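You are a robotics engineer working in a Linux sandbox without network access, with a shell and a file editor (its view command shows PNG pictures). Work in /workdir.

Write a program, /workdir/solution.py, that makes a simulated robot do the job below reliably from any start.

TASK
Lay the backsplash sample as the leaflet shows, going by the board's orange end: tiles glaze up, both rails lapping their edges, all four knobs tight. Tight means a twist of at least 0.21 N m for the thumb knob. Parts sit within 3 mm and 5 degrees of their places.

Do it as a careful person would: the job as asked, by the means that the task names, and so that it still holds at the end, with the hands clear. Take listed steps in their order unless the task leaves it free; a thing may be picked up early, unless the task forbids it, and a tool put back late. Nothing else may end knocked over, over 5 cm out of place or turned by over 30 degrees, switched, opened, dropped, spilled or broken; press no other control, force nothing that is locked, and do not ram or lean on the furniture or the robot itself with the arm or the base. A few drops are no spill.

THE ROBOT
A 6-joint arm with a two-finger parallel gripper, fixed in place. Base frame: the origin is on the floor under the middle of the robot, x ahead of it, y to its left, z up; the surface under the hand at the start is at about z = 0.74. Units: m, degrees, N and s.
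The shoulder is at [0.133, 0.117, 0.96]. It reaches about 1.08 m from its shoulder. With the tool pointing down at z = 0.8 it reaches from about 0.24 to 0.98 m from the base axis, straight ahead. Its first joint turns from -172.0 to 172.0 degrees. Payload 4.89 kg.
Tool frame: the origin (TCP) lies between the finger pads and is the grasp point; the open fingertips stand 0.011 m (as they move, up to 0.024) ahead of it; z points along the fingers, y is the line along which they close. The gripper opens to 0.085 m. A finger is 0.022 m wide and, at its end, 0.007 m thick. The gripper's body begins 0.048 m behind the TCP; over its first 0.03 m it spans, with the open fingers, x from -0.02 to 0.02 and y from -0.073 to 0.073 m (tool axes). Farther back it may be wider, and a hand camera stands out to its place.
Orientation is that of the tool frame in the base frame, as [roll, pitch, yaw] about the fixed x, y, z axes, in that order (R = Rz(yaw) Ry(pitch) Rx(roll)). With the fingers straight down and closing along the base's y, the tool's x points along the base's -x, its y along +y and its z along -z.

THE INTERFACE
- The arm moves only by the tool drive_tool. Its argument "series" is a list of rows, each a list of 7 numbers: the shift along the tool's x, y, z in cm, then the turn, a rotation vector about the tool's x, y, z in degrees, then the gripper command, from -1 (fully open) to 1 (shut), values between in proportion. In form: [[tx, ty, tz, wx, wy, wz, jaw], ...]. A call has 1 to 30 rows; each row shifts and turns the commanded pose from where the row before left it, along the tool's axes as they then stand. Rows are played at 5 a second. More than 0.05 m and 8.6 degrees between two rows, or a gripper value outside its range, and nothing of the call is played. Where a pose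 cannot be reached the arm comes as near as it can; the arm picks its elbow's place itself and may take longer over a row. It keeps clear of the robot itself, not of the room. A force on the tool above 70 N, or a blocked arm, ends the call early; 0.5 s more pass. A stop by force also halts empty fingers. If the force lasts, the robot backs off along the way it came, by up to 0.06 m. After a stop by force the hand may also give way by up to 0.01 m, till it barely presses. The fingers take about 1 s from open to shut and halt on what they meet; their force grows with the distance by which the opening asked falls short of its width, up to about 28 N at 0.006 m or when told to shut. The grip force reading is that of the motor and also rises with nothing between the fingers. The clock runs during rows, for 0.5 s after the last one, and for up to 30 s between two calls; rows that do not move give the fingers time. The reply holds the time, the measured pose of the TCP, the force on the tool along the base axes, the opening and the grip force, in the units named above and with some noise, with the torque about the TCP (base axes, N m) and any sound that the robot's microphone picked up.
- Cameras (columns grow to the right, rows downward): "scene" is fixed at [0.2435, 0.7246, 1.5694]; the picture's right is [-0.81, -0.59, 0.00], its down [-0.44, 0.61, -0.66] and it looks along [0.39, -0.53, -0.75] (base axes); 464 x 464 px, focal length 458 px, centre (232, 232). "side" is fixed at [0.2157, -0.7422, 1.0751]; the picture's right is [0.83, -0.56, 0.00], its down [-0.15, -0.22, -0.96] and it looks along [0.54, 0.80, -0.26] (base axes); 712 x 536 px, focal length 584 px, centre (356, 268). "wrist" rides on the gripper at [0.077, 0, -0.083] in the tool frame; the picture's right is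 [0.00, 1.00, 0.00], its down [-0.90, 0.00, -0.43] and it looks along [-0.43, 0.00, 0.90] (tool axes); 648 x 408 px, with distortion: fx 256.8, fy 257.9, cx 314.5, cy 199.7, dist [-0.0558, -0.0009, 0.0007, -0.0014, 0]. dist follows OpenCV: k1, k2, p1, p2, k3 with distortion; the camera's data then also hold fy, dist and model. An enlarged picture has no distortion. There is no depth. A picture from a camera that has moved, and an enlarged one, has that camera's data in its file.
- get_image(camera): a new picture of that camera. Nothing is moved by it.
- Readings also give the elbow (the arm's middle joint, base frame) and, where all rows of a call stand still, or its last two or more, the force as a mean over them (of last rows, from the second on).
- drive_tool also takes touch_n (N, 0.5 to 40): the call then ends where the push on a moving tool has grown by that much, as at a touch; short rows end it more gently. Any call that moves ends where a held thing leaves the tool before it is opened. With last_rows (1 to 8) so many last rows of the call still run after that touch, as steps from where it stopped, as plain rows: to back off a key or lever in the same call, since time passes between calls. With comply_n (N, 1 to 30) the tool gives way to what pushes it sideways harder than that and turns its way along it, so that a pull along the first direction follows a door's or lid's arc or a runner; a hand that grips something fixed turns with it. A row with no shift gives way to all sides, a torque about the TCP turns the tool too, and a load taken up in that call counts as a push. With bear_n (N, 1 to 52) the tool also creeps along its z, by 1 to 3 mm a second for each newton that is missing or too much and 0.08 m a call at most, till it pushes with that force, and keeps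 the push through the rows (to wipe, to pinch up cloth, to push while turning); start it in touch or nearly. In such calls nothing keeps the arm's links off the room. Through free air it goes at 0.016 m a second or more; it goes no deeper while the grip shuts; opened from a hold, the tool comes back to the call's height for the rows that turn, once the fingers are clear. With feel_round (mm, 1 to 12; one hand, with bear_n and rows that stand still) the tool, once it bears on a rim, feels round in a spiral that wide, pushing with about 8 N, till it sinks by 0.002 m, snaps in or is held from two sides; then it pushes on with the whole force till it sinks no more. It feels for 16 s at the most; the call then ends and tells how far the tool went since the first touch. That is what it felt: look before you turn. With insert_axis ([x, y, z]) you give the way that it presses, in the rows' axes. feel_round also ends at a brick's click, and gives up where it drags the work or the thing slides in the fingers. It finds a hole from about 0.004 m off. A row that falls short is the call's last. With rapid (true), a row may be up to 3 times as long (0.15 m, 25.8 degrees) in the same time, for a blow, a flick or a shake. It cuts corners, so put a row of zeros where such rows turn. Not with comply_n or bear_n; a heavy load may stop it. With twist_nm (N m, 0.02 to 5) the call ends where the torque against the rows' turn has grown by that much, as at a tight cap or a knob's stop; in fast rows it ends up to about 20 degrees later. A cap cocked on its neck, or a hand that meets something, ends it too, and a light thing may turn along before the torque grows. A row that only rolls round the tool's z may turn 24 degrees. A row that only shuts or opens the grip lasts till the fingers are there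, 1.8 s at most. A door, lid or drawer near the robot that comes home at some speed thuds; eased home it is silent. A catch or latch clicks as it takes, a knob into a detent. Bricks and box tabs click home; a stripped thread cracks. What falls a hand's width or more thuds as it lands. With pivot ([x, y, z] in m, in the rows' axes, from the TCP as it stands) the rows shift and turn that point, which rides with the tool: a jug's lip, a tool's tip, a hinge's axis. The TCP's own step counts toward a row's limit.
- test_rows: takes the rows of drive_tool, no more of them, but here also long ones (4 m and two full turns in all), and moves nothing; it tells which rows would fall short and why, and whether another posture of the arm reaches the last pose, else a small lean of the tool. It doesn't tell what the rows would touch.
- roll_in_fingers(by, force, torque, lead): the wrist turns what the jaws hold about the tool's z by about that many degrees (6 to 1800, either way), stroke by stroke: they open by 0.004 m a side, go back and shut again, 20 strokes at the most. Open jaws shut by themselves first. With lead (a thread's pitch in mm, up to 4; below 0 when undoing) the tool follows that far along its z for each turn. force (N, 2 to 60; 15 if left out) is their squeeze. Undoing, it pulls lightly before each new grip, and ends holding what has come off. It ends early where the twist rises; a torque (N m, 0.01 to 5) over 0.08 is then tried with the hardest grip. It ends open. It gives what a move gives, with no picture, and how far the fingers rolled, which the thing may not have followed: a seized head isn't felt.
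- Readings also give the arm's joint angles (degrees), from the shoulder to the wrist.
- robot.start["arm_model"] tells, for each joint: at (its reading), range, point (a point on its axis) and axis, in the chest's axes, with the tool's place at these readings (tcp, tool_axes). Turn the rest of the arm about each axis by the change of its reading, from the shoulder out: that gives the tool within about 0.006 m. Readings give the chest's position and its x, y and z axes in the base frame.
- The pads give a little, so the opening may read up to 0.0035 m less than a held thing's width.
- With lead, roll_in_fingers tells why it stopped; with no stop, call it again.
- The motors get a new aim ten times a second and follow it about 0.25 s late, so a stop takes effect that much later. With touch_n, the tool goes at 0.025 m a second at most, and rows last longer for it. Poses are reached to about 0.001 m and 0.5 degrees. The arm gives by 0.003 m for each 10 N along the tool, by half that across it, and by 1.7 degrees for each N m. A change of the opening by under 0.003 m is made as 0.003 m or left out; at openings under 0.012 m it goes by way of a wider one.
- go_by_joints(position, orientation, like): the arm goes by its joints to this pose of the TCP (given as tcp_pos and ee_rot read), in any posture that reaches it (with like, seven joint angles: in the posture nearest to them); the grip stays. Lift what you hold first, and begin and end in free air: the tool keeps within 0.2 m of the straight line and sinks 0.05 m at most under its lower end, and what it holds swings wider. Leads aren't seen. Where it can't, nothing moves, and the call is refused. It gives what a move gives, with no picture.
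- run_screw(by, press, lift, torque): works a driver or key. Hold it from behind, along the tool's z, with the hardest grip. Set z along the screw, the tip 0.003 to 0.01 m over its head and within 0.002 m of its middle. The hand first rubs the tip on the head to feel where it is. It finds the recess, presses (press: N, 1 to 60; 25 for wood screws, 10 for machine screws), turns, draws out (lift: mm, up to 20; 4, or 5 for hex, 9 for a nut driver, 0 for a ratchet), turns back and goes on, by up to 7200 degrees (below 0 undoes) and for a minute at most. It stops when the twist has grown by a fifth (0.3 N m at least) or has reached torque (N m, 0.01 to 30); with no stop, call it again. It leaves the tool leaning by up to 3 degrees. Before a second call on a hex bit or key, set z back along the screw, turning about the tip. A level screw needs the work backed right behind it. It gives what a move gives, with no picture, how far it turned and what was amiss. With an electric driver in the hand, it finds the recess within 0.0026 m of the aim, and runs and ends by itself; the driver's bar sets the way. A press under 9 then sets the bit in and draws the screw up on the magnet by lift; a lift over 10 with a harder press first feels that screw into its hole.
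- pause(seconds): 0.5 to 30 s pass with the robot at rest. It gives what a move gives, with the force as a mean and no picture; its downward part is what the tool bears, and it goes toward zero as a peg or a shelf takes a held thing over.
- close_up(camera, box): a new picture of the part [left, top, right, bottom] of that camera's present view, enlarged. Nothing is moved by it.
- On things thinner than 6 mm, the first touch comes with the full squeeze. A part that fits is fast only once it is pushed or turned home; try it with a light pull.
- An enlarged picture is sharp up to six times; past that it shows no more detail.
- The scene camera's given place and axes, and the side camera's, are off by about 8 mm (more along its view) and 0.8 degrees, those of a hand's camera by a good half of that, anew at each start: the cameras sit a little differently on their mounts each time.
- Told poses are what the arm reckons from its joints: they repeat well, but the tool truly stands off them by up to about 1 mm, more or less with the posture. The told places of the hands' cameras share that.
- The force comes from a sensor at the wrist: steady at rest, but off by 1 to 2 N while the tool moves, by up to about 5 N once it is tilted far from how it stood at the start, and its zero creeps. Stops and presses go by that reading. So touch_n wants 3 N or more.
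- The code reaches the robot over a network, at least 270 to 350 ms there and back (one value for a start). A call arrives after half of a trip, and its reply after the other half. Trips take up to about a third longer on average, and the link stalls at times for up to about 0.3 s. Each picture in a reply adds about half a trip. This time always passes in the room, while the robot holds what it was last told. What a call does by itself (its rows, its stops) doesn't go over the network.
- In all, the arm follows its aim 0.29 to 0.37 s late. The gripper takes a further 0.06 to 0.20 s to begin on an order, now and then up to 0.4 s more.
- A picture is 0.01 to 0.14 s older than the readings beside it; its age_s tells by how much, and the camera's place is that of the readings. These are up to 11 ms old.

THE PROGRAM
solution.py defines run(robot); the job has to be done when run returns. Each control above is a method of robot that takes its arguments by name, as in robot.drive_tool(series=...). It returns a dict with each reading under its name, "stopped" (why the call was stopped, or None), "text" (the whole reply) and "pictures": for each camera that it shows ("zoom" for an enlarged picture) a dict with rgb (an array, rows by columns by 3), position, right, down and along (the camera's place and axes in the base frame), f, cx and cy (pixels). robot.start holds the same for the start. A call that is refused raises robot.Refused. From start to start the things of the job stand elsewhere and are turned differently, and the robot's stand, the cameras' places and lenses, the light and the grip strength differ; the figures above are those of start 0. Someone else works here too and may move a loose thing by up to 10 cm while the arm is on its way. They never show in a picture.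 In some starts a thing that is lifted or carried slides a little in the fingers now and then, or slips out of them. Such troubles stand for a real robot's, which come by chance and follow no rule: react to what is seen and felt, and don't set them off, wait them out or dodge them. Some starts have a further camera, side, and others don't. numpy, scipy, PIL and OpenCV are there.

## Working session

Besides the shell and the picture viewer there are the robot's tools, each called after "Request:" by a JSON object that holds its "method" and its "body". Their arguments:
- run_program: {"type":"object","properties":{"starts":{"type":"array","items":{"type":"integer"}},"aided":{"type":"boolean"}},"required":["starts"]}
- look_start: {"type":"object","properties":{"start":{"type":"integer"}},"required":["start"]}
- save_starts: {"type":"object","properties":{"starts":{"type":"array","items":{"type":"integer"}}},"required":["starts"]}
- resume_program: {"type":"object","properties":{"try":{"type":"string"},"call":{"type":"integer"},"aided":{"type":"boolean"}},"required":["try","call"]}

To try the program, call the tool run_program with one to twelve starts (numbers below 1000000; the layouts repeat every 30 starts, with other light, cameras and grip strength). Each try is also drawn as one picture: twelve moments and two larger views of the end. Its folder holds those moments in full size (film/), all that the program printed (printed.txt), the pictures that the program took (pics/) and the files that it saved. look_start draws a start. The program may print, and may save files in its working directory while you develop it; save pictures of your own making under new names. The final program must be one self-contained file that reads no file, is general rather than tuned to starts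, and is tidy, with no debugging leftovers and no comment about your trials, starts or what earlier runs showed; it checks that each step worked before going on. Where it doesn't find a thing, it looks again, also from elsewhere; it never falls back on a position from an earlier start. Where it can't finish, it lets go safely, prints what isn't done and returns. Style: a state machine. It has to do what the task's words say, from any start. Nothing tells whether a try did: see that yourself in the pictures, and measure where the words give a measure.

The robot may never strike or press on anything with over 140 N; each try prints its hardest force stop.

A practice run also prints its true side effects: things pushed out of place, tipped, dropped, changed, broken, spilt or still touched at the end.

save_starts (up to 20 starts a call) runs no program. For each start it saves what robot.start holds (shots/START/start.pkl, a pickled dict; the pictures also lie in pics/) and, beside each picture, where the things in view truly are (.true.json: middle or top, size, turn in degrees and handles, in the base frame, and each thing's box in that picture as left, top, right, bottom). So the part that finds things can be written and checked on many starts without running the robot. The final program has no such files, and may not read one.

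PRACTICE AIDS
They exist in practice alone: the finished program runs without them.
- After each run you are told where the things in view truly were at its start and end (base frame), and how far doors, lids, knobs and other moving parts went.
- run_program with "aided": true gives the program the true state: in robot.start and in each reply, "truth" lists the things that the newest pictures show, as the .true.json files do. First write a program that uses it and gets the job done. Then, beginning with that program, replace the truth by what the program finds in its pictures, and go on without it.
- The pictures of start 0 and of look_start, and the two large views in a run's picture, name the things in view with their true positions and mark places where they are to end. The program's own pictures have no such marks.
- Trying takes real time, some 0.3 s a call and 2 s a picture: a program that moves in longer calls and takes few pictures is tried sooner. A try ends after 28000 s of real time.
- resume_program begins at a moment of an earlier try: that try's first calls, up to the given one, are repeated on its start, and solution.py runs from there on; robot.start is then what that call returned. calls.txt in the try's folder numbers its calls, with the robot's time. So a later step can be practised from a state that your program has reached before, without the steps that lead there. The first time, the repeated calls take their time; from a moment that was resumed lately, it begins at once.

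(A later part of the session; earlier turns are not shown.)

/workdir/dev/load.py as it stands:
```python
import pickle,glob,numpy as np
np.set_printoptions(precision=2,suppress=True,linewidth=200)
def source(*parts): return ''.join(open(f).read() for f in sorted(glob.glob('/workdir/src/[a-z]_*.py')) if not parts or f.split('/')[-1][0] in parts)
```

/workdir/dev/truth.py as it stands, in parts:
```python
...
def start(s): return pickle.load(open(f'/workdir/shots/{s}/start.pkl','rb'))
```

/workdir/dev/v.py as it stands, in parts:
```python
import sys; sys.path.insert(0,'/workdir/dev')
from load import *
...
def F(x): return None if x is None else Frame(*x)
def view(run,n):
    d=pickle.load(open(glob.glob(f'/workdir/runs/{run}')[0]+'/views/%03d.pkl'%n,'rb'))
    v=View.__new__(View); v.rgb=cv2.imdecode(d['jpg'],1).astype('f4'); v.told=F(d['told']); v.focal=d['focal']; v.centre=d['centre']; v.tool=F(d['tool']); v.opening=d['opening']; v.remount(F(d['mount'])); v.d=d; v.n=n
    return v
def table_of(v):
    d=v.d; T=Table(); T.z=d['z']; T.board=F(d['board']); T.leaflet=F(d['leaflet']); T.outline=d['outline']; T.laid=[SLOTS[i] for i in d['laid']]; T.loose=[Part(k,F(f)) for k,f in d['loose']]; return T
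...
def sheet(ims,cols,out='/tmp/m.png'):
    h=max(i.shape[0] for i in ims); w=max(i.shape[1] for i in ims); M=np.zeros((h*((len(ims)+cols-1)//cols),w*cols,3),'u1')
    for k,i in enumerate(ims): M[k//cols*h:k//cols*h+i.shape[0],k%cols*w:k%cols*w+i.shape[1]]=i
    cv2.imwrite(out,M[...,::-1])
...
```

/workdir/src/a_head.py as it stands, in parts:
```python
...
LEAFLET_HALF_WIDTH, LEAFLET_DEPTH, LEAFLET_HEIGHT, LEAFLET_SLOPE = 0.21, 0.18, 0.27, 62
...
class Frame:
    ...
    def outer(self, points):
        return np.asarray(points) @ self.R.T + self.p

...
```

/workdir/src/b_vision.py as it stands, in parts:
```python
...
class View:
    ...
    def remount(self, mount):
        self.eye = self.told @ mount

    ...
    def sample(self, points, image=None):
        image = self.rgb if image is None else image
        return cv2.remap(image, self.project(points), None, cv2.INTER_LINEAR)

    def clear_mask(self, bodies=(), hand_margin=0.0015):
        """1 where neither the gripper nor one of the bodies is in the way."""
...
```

View /workdir/runs/013_start61/film.png

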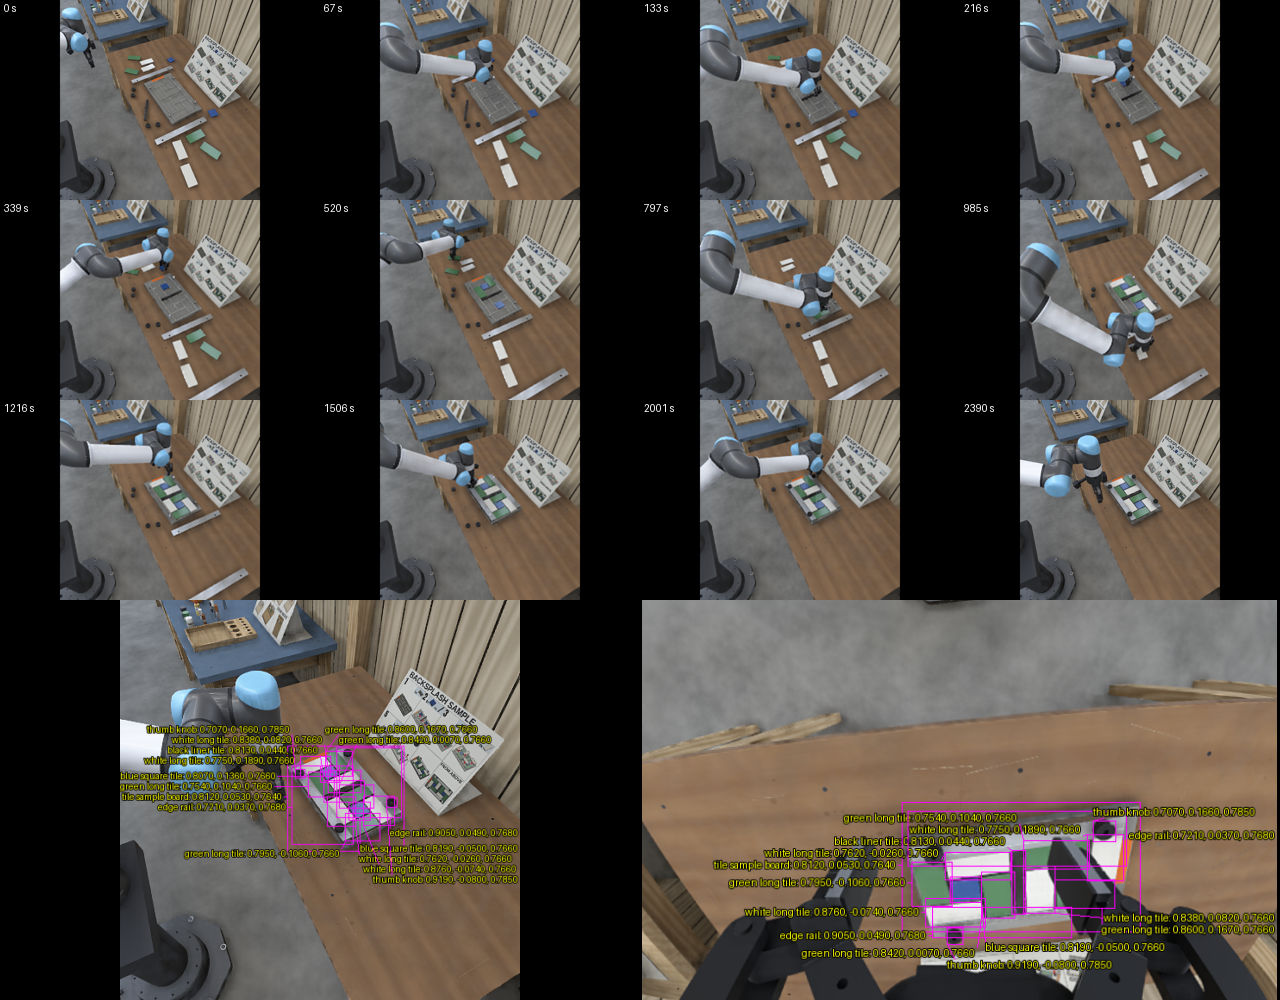

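View /tmp/lay.png

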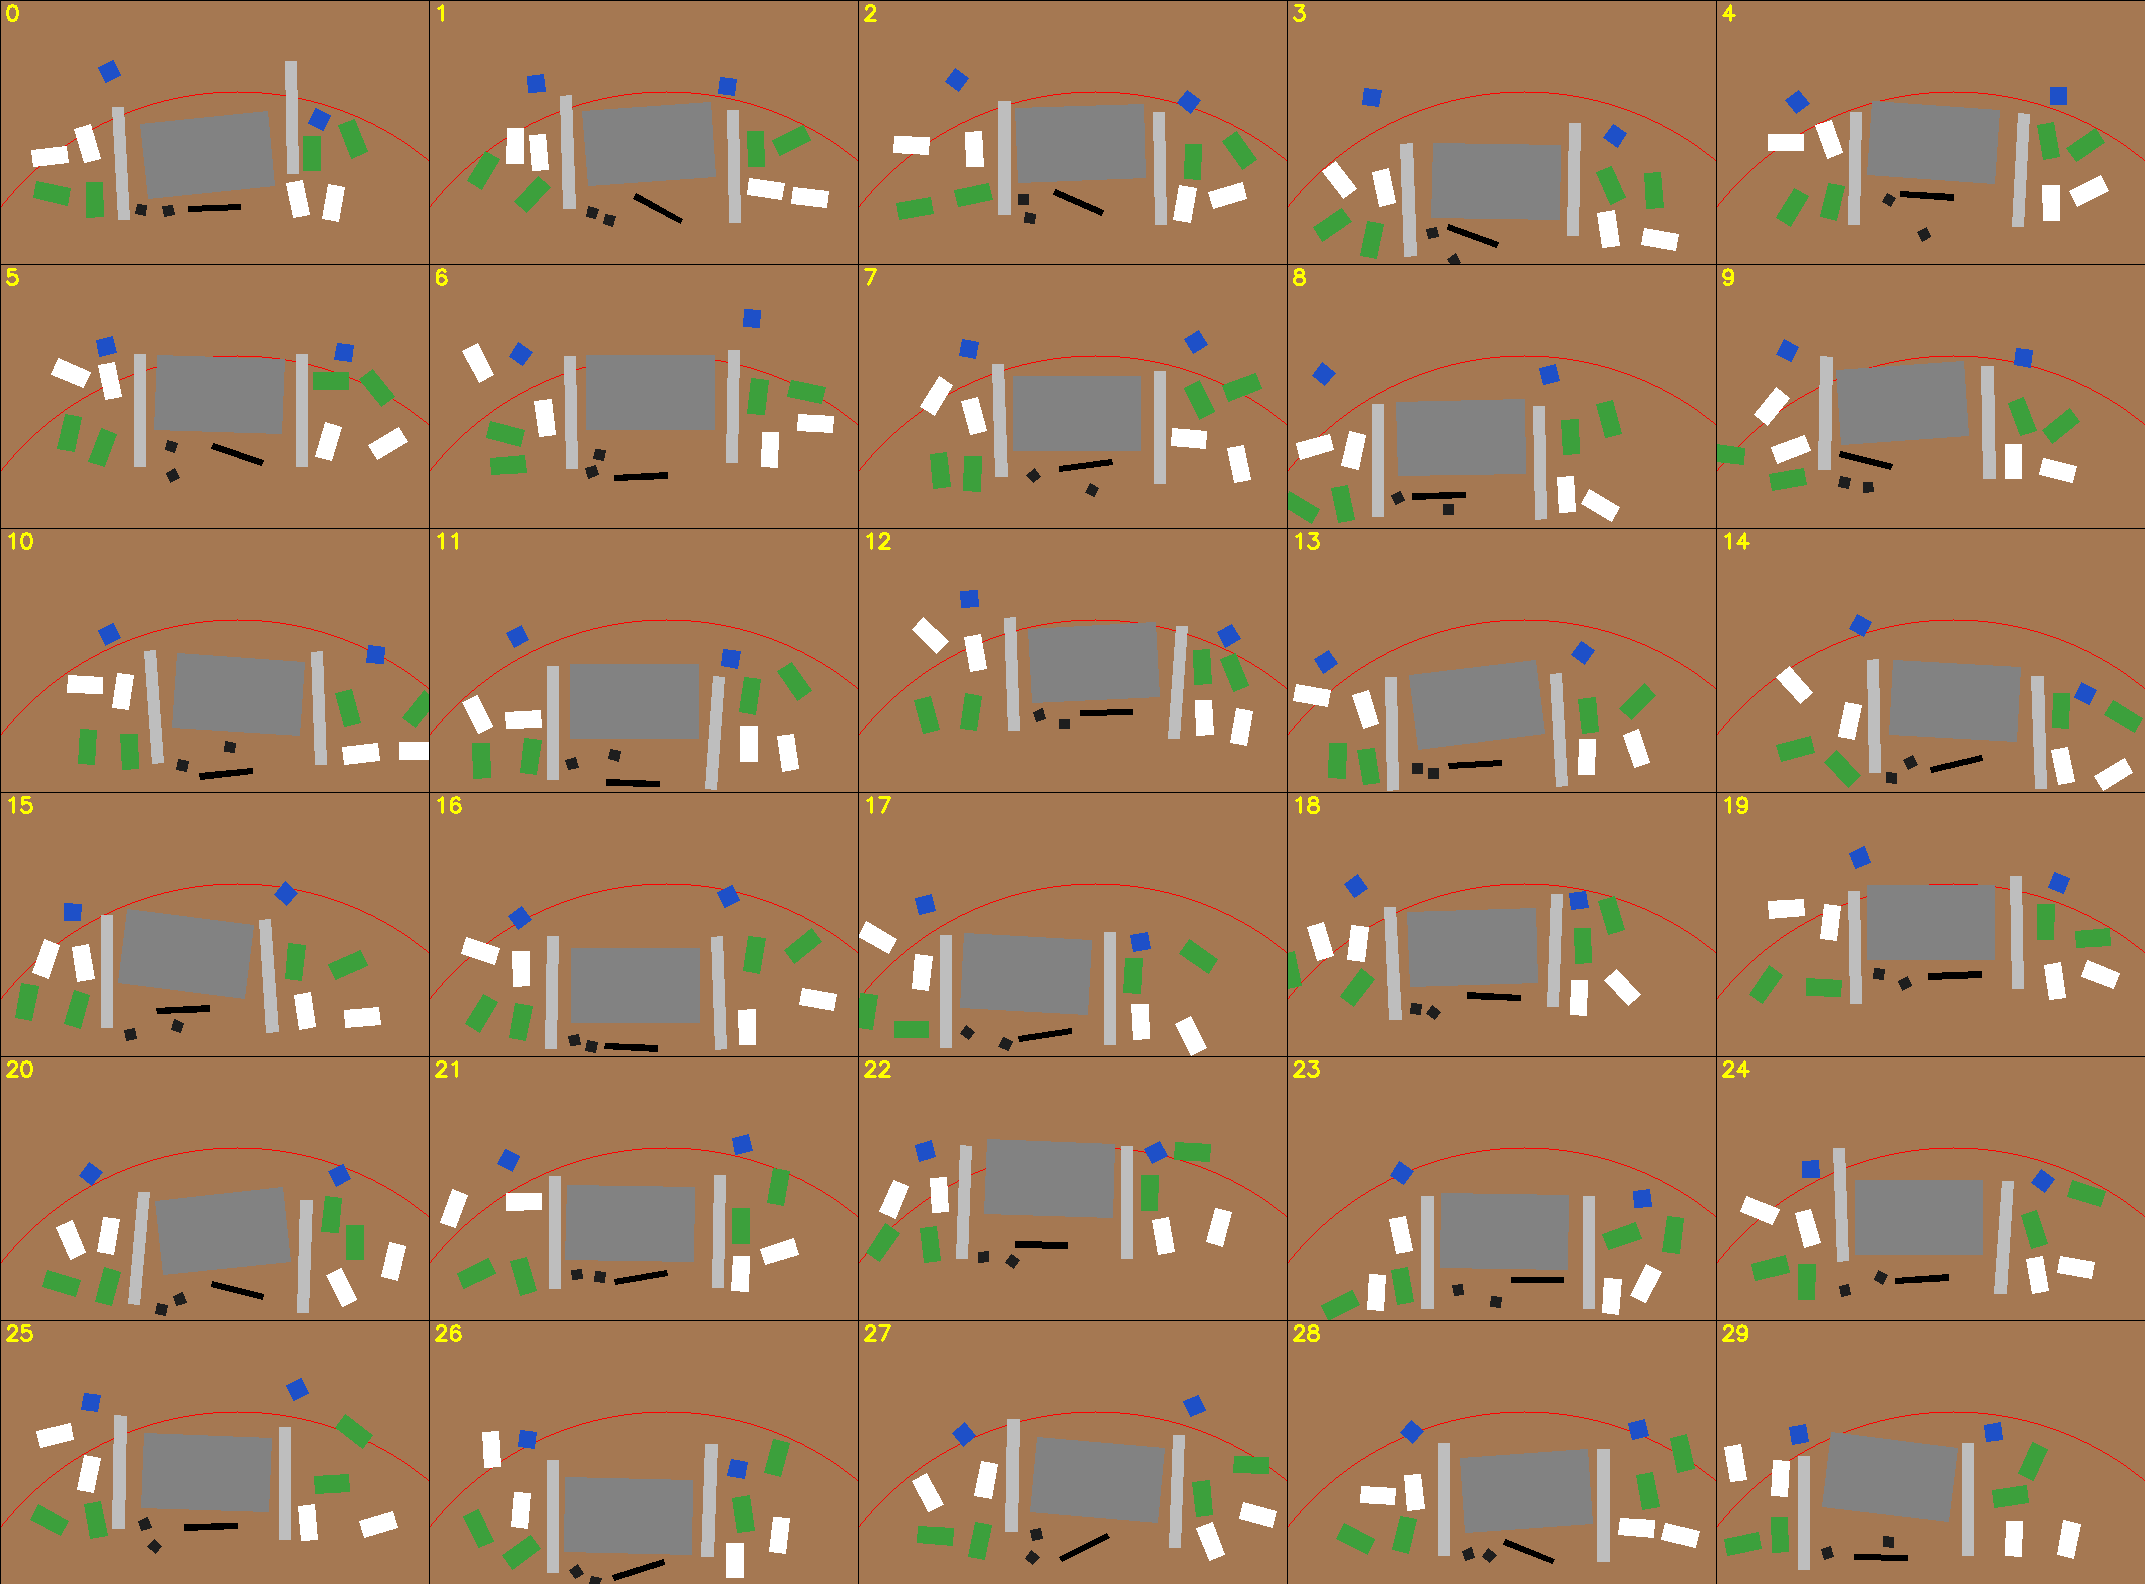

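```bash
cd /workdir && cat shots/0/pics/000_scene.true.json | head -c 1500; echo; sed -n 1,12p runs/013_start61/calls.txt; sed -n 15,60p runs/013_start79/log.txt | cut -c1-260;  sed -n 100,118p runs/013_start79/log.txt | cut -c1-260
```

```text
{"time_s": 0.0, "things": [{"name": "tile sample board", "centre": [0.78, 0.091, 0.764], "size": [0.386, 0.224, 0.048], "yaw": -84.0, "tilt": 0, "foot_top_z": [0.74, 0.788], "box": [127, 135, 284, 266]}, {"name": "black liner tile", "centre": [0.619, 0.07, 0.746], "size": [0.016, 0.16, 0.013], "yaw": 2.0, "tilt": 0, "foot_top_z": [0.74, 0.753], "box": [248, 194, 288, 240]}, {"name": "blue square tile", "centre": [1.034, 0.387, 0.746], "size": [0.05, 0.05, 0.013], "yaw": 115.0, "tilt": 0, "foot_top_z": [0.74, 0.753], "box": [37, 211, 66, 232]}, {"name": "green long tile", "centre": [0.645, 0.433, 0.746], "size": [0.105, 0.05, 0.013], "yaw": 1.0, "tilt": 0, "foot_top_z": [0.74, 0.753], "box": [132, 296, 187, 342]}, {"name": "green long tile", "centre": [0.664, 0.563, 0.746], "size": [0.105, 0.05, 0.013], "yaw": -102.0, "tilt": 0, "foot_top_z": [0.74, 0.753], "box": [74, 336, 136, 391]}, {"name": "white long tile", "centre": [0.814, 0.455, 0.746], "size": [0.105, 0.05, 0.013], "yaw": 17.0, "tilt": 0, "foot_top_z": [0.74, 0.753], "box": [66, 268, 121, 302]}, {"name": "white long tile", "centre": [0.776, 0.569, 0.746], "size": [0.105, 0.05, 0.013], "yaw": 97.0, "tilt": 0, "foot_top_z": [0.74, 0.753], "box": [35, 307, 91, 362]}, {"name": "blue square tile", "centre": [0.887, -0.248, 0.746], "size": [0.05, 0.05, 0.013], "yaw": -115.0, "tilt": 0, "foot_top_z": [0.74, 0.753], "box": [241, 106, 263, 123]}, {"name": "white long tile", "centre": [0.647, -0.184, 0.746], "size": [0.105, 0.
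1 2.0 s drive_tool
2 7.3 s drive_tool
3 7.6 s close_up
4 11.2 s drive_tool
5 11.5 s close_up
6 15.1 s drive_tool
7 15.3 s close_up
8 18.4 s drive_tool
9 18.7 s close_up
10 22.2 s drive_tool
11 22.5 s close_up
12 25.8 s drive_tool
   86.0     fit knob v [13] sup 0.99 d [0.85, 1.02, -0.0] [0.0, 0.0, -0.0] at [0.6809, -0.131, 0.757] 0.0
   86.0 choose 0 liner call 35
   86.0     plan liner [0.694, -0.006, 0.753] 0.004 (180, 0.0, 0.006) None []
   86.0 pick 0 liner call 35
   92.8     fit liner v [14] sup 0.98 d [0.14, -0.1, 0.0] [0.0, 0.0, -0.18] at [0.6938, -0.0062, 0.753] 91.7
   97.7     settle [0.03, -0.39, 0.32] max 0.49
  102.2     picked liner Grasp(turn=180, lead=0.0, depth=0.006) w 0.0161 [-0.0, 0.0, 17.8]
  102.2 align 0 liner call 42
  102.2     STOP stopped in row 7: the held thing left the tool; the commanded pose is now the measured one [0.0, -0.6, -0.4] [0.7023, -0.0027, 0.8266]
  104.4 TROUBLE align stopped in row 7: the held thing left the tool; the commanded pose is now the measured one w 0.0
  104.4 recover 0 liner call 43
  104.4 survey 0 liner call 43
  137.9 find_board 0 liner call 60
  137.9 measure_board 0 liner call 60
  149.6     fit board v [23, 24] sup 1.00 d [-3.5, 0.02, 0.0] [-0.0, -0.0, -0.06] at [0.8528, 0.0569, 0.76] -90.1
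  149.6     fit board v [23, 24] sup 1.00 d [-0.0, 0.0, 0.0] [0.0, -0.0, 0.0] at [0.8528, 0.0569, 0.76] -90.1
  149.6 map_parts 0 liner call 64
  149.6     loose [('blue', [0.972, -0.32, 0.753], 70), ('white', [0.696, -0.448, 0.753], 69), ('white', [0.676, -0.308, 0.753], 7), ('white', [0.852, 0.372, 0.753], 174), ('white', [0.896, 0.504, 0.753], 95), ('blue', [1.048, 0.28, 0.753], 20), ('green', [0.6
  149.6 choose 0 liner call 64
  149.6     plan liner [0.692, -0.006, 0.753] 0.004 (180, 0.0, 0.006) None []
  149.6 inspect 0 liner call 64
  156.1     fit best liner v [25] sup 0.99 d [0.05, -1.12, -0.0] [0.0, -0.0, -0.92] at [0.6931, -0.0059, 0.753] 91.3
  156.1     fit knob v [25] sup 0.98 d [-1.11, -0.96, -0.0] [0.0, 0.0, -0.0] at [0.6809, -0.131, 0.757] -0.0
  156.1 choose 0 liner call 66
  156.1     plan liner [0.693, -0.006, 0.753] 0.004 (180, 0.0, 0.006) None []
  156.1 pick 0 liner call 66
  163.2     fit liner v [26] sup 0.97 d [0.32, -0.16, 0.0] [0.0, 0.0, -0.14] at [0.6933, -0.0056, 0.753] 91.1
  168.1     settle [-0.03, 0.4, -0.08] max 0.46
  172.4     picked liner Grasp(turn=180, lead=0.0, depth=0.006) w 0.0161 [-0.0, 0.0, 18.3]
  172.4 align 0 liner call 73
  177.3     fit liner v [27] sup 0.81 d [-1.12, -0.27, -0.0] [-0.0, 0.0, 0.07] at [0.8538, 0.0569, 0.8082] 179.9
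  177.3     fit board v [27] sup 0.99 d [0.24, 0.3, 0.0] [0.0, -0.0, 0.03] at [0.8531, 0.0567, 0.76] -90.0
  194.3     settle [-0.0, -0.15, -0.07] max 0.30
  194.3     fit liner v [28] sup 1.00 d [0.01, -0.61, 0.0] [0.0, 0.0, 0.01] at [0.853, 0.0571, 0.7796] 179.9
  194.3 lower 0 liner call 85
  198.9     feel 1.7 xy [0.1, 0.8] F [-0.6, 0.0, 0.0] T [0.02, -0.12, 0.01]
  202.1 check 0 liner call 89
  207.8     fit liner v [29] sup 0.89 d [-0.85, -0.51, 0.0] [0.0, -0.0, 0.02] at [0.8522, 0.0562, 0.773] -0.0
  217.9     feel 0.1 xy [0.2, -0.1] F [0.6, -1.5, 0.6] T [0.21, 0.04, -0.01]
  217.9 choose 0 liner call 97
  217.9     plan blue [0.972, -0.32, 0.753] 0.162 (270, 0.0, 0.006) [-97.0, -56.0, 0.0] []
  217.9 inspect 1 blue call 97
  226.1     fit best blue v [30] sup 1.00 d [0.3, -1.42, 0.0] [-0.0, 0.0, -1.97] at [0.9734, -0.3202, 0.753] 68.0
  226.1 choose 1 blue call 101
  226.1     plan blue [0.973, -0.32, 0.753] 0.170 (270, 0.0, 0.006) [-104.0, -60.0, 0.0] []
  226.1 drag 1 blue call 101
  352.5     plan blue [1.048, 0.28, 0.753] 0.518 (0, 0.0, 0.006) [-158.0, 57.0, 0.0] ['rail']
  352.5     plan rail [0.779, 0.297, 0.757] 0.001 (180, 0.0, 0.006) None []
  352.5 inspect 2 blue call 156
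  362.0     fit best rail v [38, 39] sup 1.00 d [-0.12, -0.12, -0.0] [0.0, -0.0, -0.17] at [0.779, 0.2976, 0.757] -179.3
  362.0     fit green v [38, 39] sup 0.99 d [0.74, -1.09, -0.0] [-0.0, 0.0, -0.2] at [0.6571, 0.3927, 0.753] 87.9
  362.0     fit knob v [38, 39] sup 0.98 d [-0.51, -0.31, -0.0] [0.0, 0.0, -0.0] at [0.6975, 0.2257, 0.757] -0.0
  362.0     fit white v [38, 39] sup 1.00 d [-0.49, 0.16, 0.0] [-0.0, -0.0, 0.25] at [0.7948, 0.3995, 0.753] 90.2
  362.0 choose 2 blue call 161
  362.0     plan blue [1.048, 0.28, 0.753] 0.518 (0, 0.0, 0.006) [-158.0, 57.0, 0.0] ['rail']
  362.0     plan rail [0.779, 0.298, 0.757] 0.001 (180, 0.0, 0.006) None []
  362.0 pick 2 blue call 161
  367.7     fit rail v [40] sup 1.00 d [-0.0, -0.02, 0.0] [0.0, 0.0, 0.03] at [0.779, 0.2976, 0.757] -179.3
  374.2     settle [-0.17, -0.03, 0.07] max 0.27
  378.6     picked rail Grasp(turn=180, lead=0.0, depth=0.006) w 0.0343 [-0.0, 0.0, 17.2]
  378.6 park 2 blue call 169
  378.6 TROUBLE park the table has no free spot w 0.0343
  378.6 recover 2 blue call 169
  378.6 TROUBLE recover the table has no free spot w 0.0343
  378.6 recover 2 blue call 169
```

```bash
cd /workdir && ls runs/013_start61/pics | wc -l; ls runs/013_start61/pics | head -8; sed -n 548,556p runs/013_start61/calls.txt; cat > dev/t13.py <<'E'
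import sys; sys.path.insert(0,'/workdir/dev')
from v import *
ims=[]
for run in sys.argv[1:]:
    last=view(run,14); T=table_of(last); L=T.leaflet
    s=np.radians(LEAFLET_SLOPE)
    u,w=np.meshgrid(np.linspace(.21,-.21,520),np.linspace(.305,0,380))
    P=L.outer(np.dstack([w*np.cos(s),u,w*np.sin(s)]))
    best=None
    for n in range(8):
        v=view(run,n); v.remount(F(last.d['mount'])); m=v.sample(P,v.clear_mask())
        d=np.linalg.norm(v.eye.p-P.mean((0,1)))
        sc=m.mean()-d*.3
        if best is None or sc>best[0]: best=(sc,v.sample(P))
    im=best[1].astype('u1').copy(); cv2.putText(im,run,(4,14),0,.5,(255,0,0),1); ims.append(im)
sheet(ims,3)
E
python dev/t13.py 013_start61 013_start66 013_start69 013_start72 013_start79 013_start88 012_start60 012_start63 012_start65
```

```text
364
000_scene.json
000_scene.png
000_side.json
000_side.png
000_wrist.json
000_wrist.png
004_zoom.json
004_zoom.png
548 1158.4 s drive_tool
549 1159.9 s drive_tool
550 1160.2 s close_up
551 1162.7 s drive_tool
552 1167.1 s drive_tool
553 1171.0 s drive_tool
554 1173.8 s drive_tool
555 1175.3 s drive_tool
556 1177.2 s drive_tool
```

View /tmp/m.png

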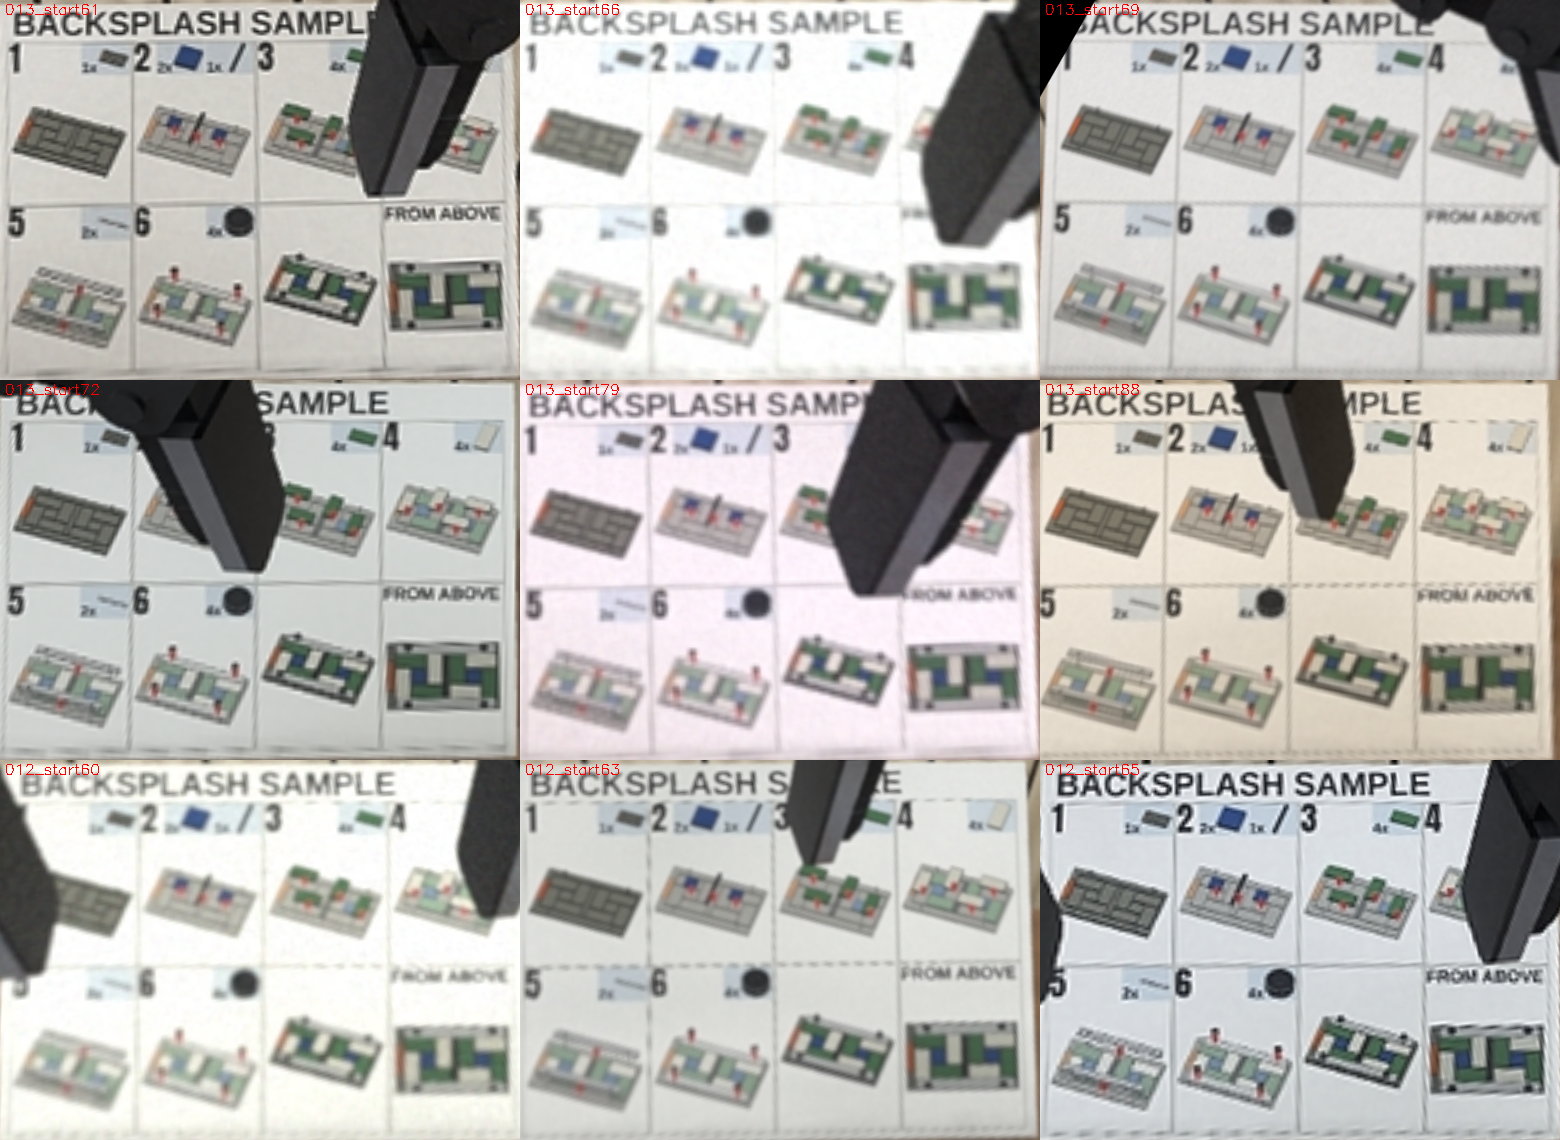

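```bash
cd /workdir && cat > solution.py <<'E'
import cv2, numpy as np
def run(robot):
    print(robot.start['text'][:900])
    ims=[]
    for cam,box in (('wrist',[0,0,648,408]),('side',[200,120,560,390]),('scene',[130,130,330,330])):
        p=robot.close_up(camera=cam,box=box)['pictures']['zoom']['rgb']
        ims.append(cv2.resize(p,(int(p.shape[1]*480/p.shape[0]),480)))
    cv2.imwrite('probe.png',np.hstack(ims)[...,::-1])
    for k in range(6):
        r=robot.drive_tool(series=[[0,0,.1,0,0,0,1]]*2+[[0,0,0,0,0,0,1]]*3)
        print(r['tcp_pos'],r['contact_force'],r['wrist_torque'],r['width'])
        if r['contact_force'][2]>10: break
E
```

```text
(no output)
```

Request:
{"method": "resume_program", "body": {"try": "013_start61", "call": 551}}

```text
start 61: the program ran to its end; ended at 1176 s after 9 calls; force stops 0; side effects: splash tile is still touched; splash rail is still touched; picture: runs/014_start61/film.png
truly, at the start (base frame, m): tile sample board middle [0.813, 0.053, 0.764], turned -86.0 degrees; black liner tile middle [0.618, 0.025, 0.746], turned 151.0 degrees; blue square tile middle [0.996, 0.395, 0.746], turned 96.0 degrees; green long tile middle [0.66, 0.406, 0.746], turned -44.0 degrees; green long tile middle [0.735, 0.553, 0.746], turned 148.0 degrees; white long tile middle [0.788, 0.387, 0.746], turned 5.0 degrees; white long tile middle [0.808, 0.459, 0.746], turned -1.0 degrees; blue square tile middle [0.987, -0.186, 0.746], turned -97.0 degrees; white long tile middle [0.678, -0.302, 0.746], turned -98.0 degrees; white long tile middle [0.652, -0.436, 0.746], turned 83.0 degrees; green long tile middle [0.799, -0.272, 0.746], turned 1.0 degrees; green long tile middle [0.825, -0.379, 0.746],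 turned 115.0 degrees; edge rail middle [0.789, 0.3, 0.748], turned 2.0 degrees; edge rail middle [0.746, -0.205, 0.748], turned 1.0 degrees; thumb knob middle [0.606, 0.225, 0.748], turned -105.0 degrees; thumb knob middle [0.582, 0.173, 0.748], turned -105.0 degrees
truly, at the end (base frame, m): tile sample board middle [0.813, 0.053, 0.764], turned -86.0 degrees; black liner tile middle [0.814, 0.044, 0.766], turned 94.0 degrees; blue square tile middle [0.82, -0.05, 0.766], turned 94.0 degrees; green long tile middle [0.796, -0.106, 0.766], turned 4.0 degrees; green long tile middle [0.843, 0.007, 0.766], turned -176.0 degrees; white long tile middle [0.838, 0.082, 0.766], turned 4.0 degrees; white long tile middle [0.776, 0.189, 0.766], turned 4.0 degrees; blue square tile middle [0.807, 0.136, 0.766], turned -87.0 degrees; white long tile middle [0.763, -0.026, 0.766], turned -86.0 degrees; white long tile middle [0.877, -0.074, 0.766], turned -86.0 degrees; green long tile middle [0.86, 0.167, 0.766], turned -86.0 degrees; green long tile middle [0.755, 0.104, 0.766], turned -87.0 degrees; edge rail middle [0.906, 0.049, 0.771], turned 94.0 degrees; edge rail middle [0.75, -0.545, 0.748], turned 0.0 degrees; thumb knob middle [0.606, 0.225, 0.748], turned -105.0 degrees; thumb knob middle [0.582, 0.173, 0.748], turned -105.0 degrees
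time_s: 1162.7
tcp_pos: [0.9085, 0.0085, 0.8057]
ee_rot: [-179.9, -0.2, -86.5]
contact_force: [-2.2, 0.2, -1.9]
wrist_torque: [-0.22, -0.21, 0.11]
width: 0.0343
finger_force: 44.3
joint angles: [-8.5, 59.6, 0.0, 49.4, 109.1, 90.2, -102.0]
elbow: [0.4239, -0.0469, 1.175]
joints allow a turn about the tool's z of: [270.0, -70.0]
chest position: [-0.0, 0.0001, 0.96]
chest axes: [[1.0, 0.0, 0.0], [0.0, 1.0, 0.0], [0.0, 0.0, 1.0]]
stopped in row 7: the force on the tool changed by as much as was asked; the commanded pose now lies on the row's line, as far along as the tool got
[0.9083, 0.0083, 0.8045] [-1.3, 1.1, -1.3] [-0.23, -0.09, 0.08] 0.0343
[0.9081, 0.0084, 0.8032] [-1.1, 0.7, 0.0] [-0.32, -0.11, 0.06] 0.0343
[0.9081, 0.0085, 0.8014] [-1.0, 1.9, 0.7] [-0.46, -0.13, 0.04] 0.0343
[0.9081, 0.0085, 0.7995] [-1.0, 1.4, 0.8] [-0.42, -0.13, 0.07] 0.0343
[0.9081, 0.0084, 0.7975] [-1.3, 1.6, 0.5] [-0.43, -0.19, 0.04] 0.0343
[0.9081, 0.0084, 0.7958] [-0.6, 1.3, 1.4] [-0.39, -0.1, 0.06] 0.0343
```

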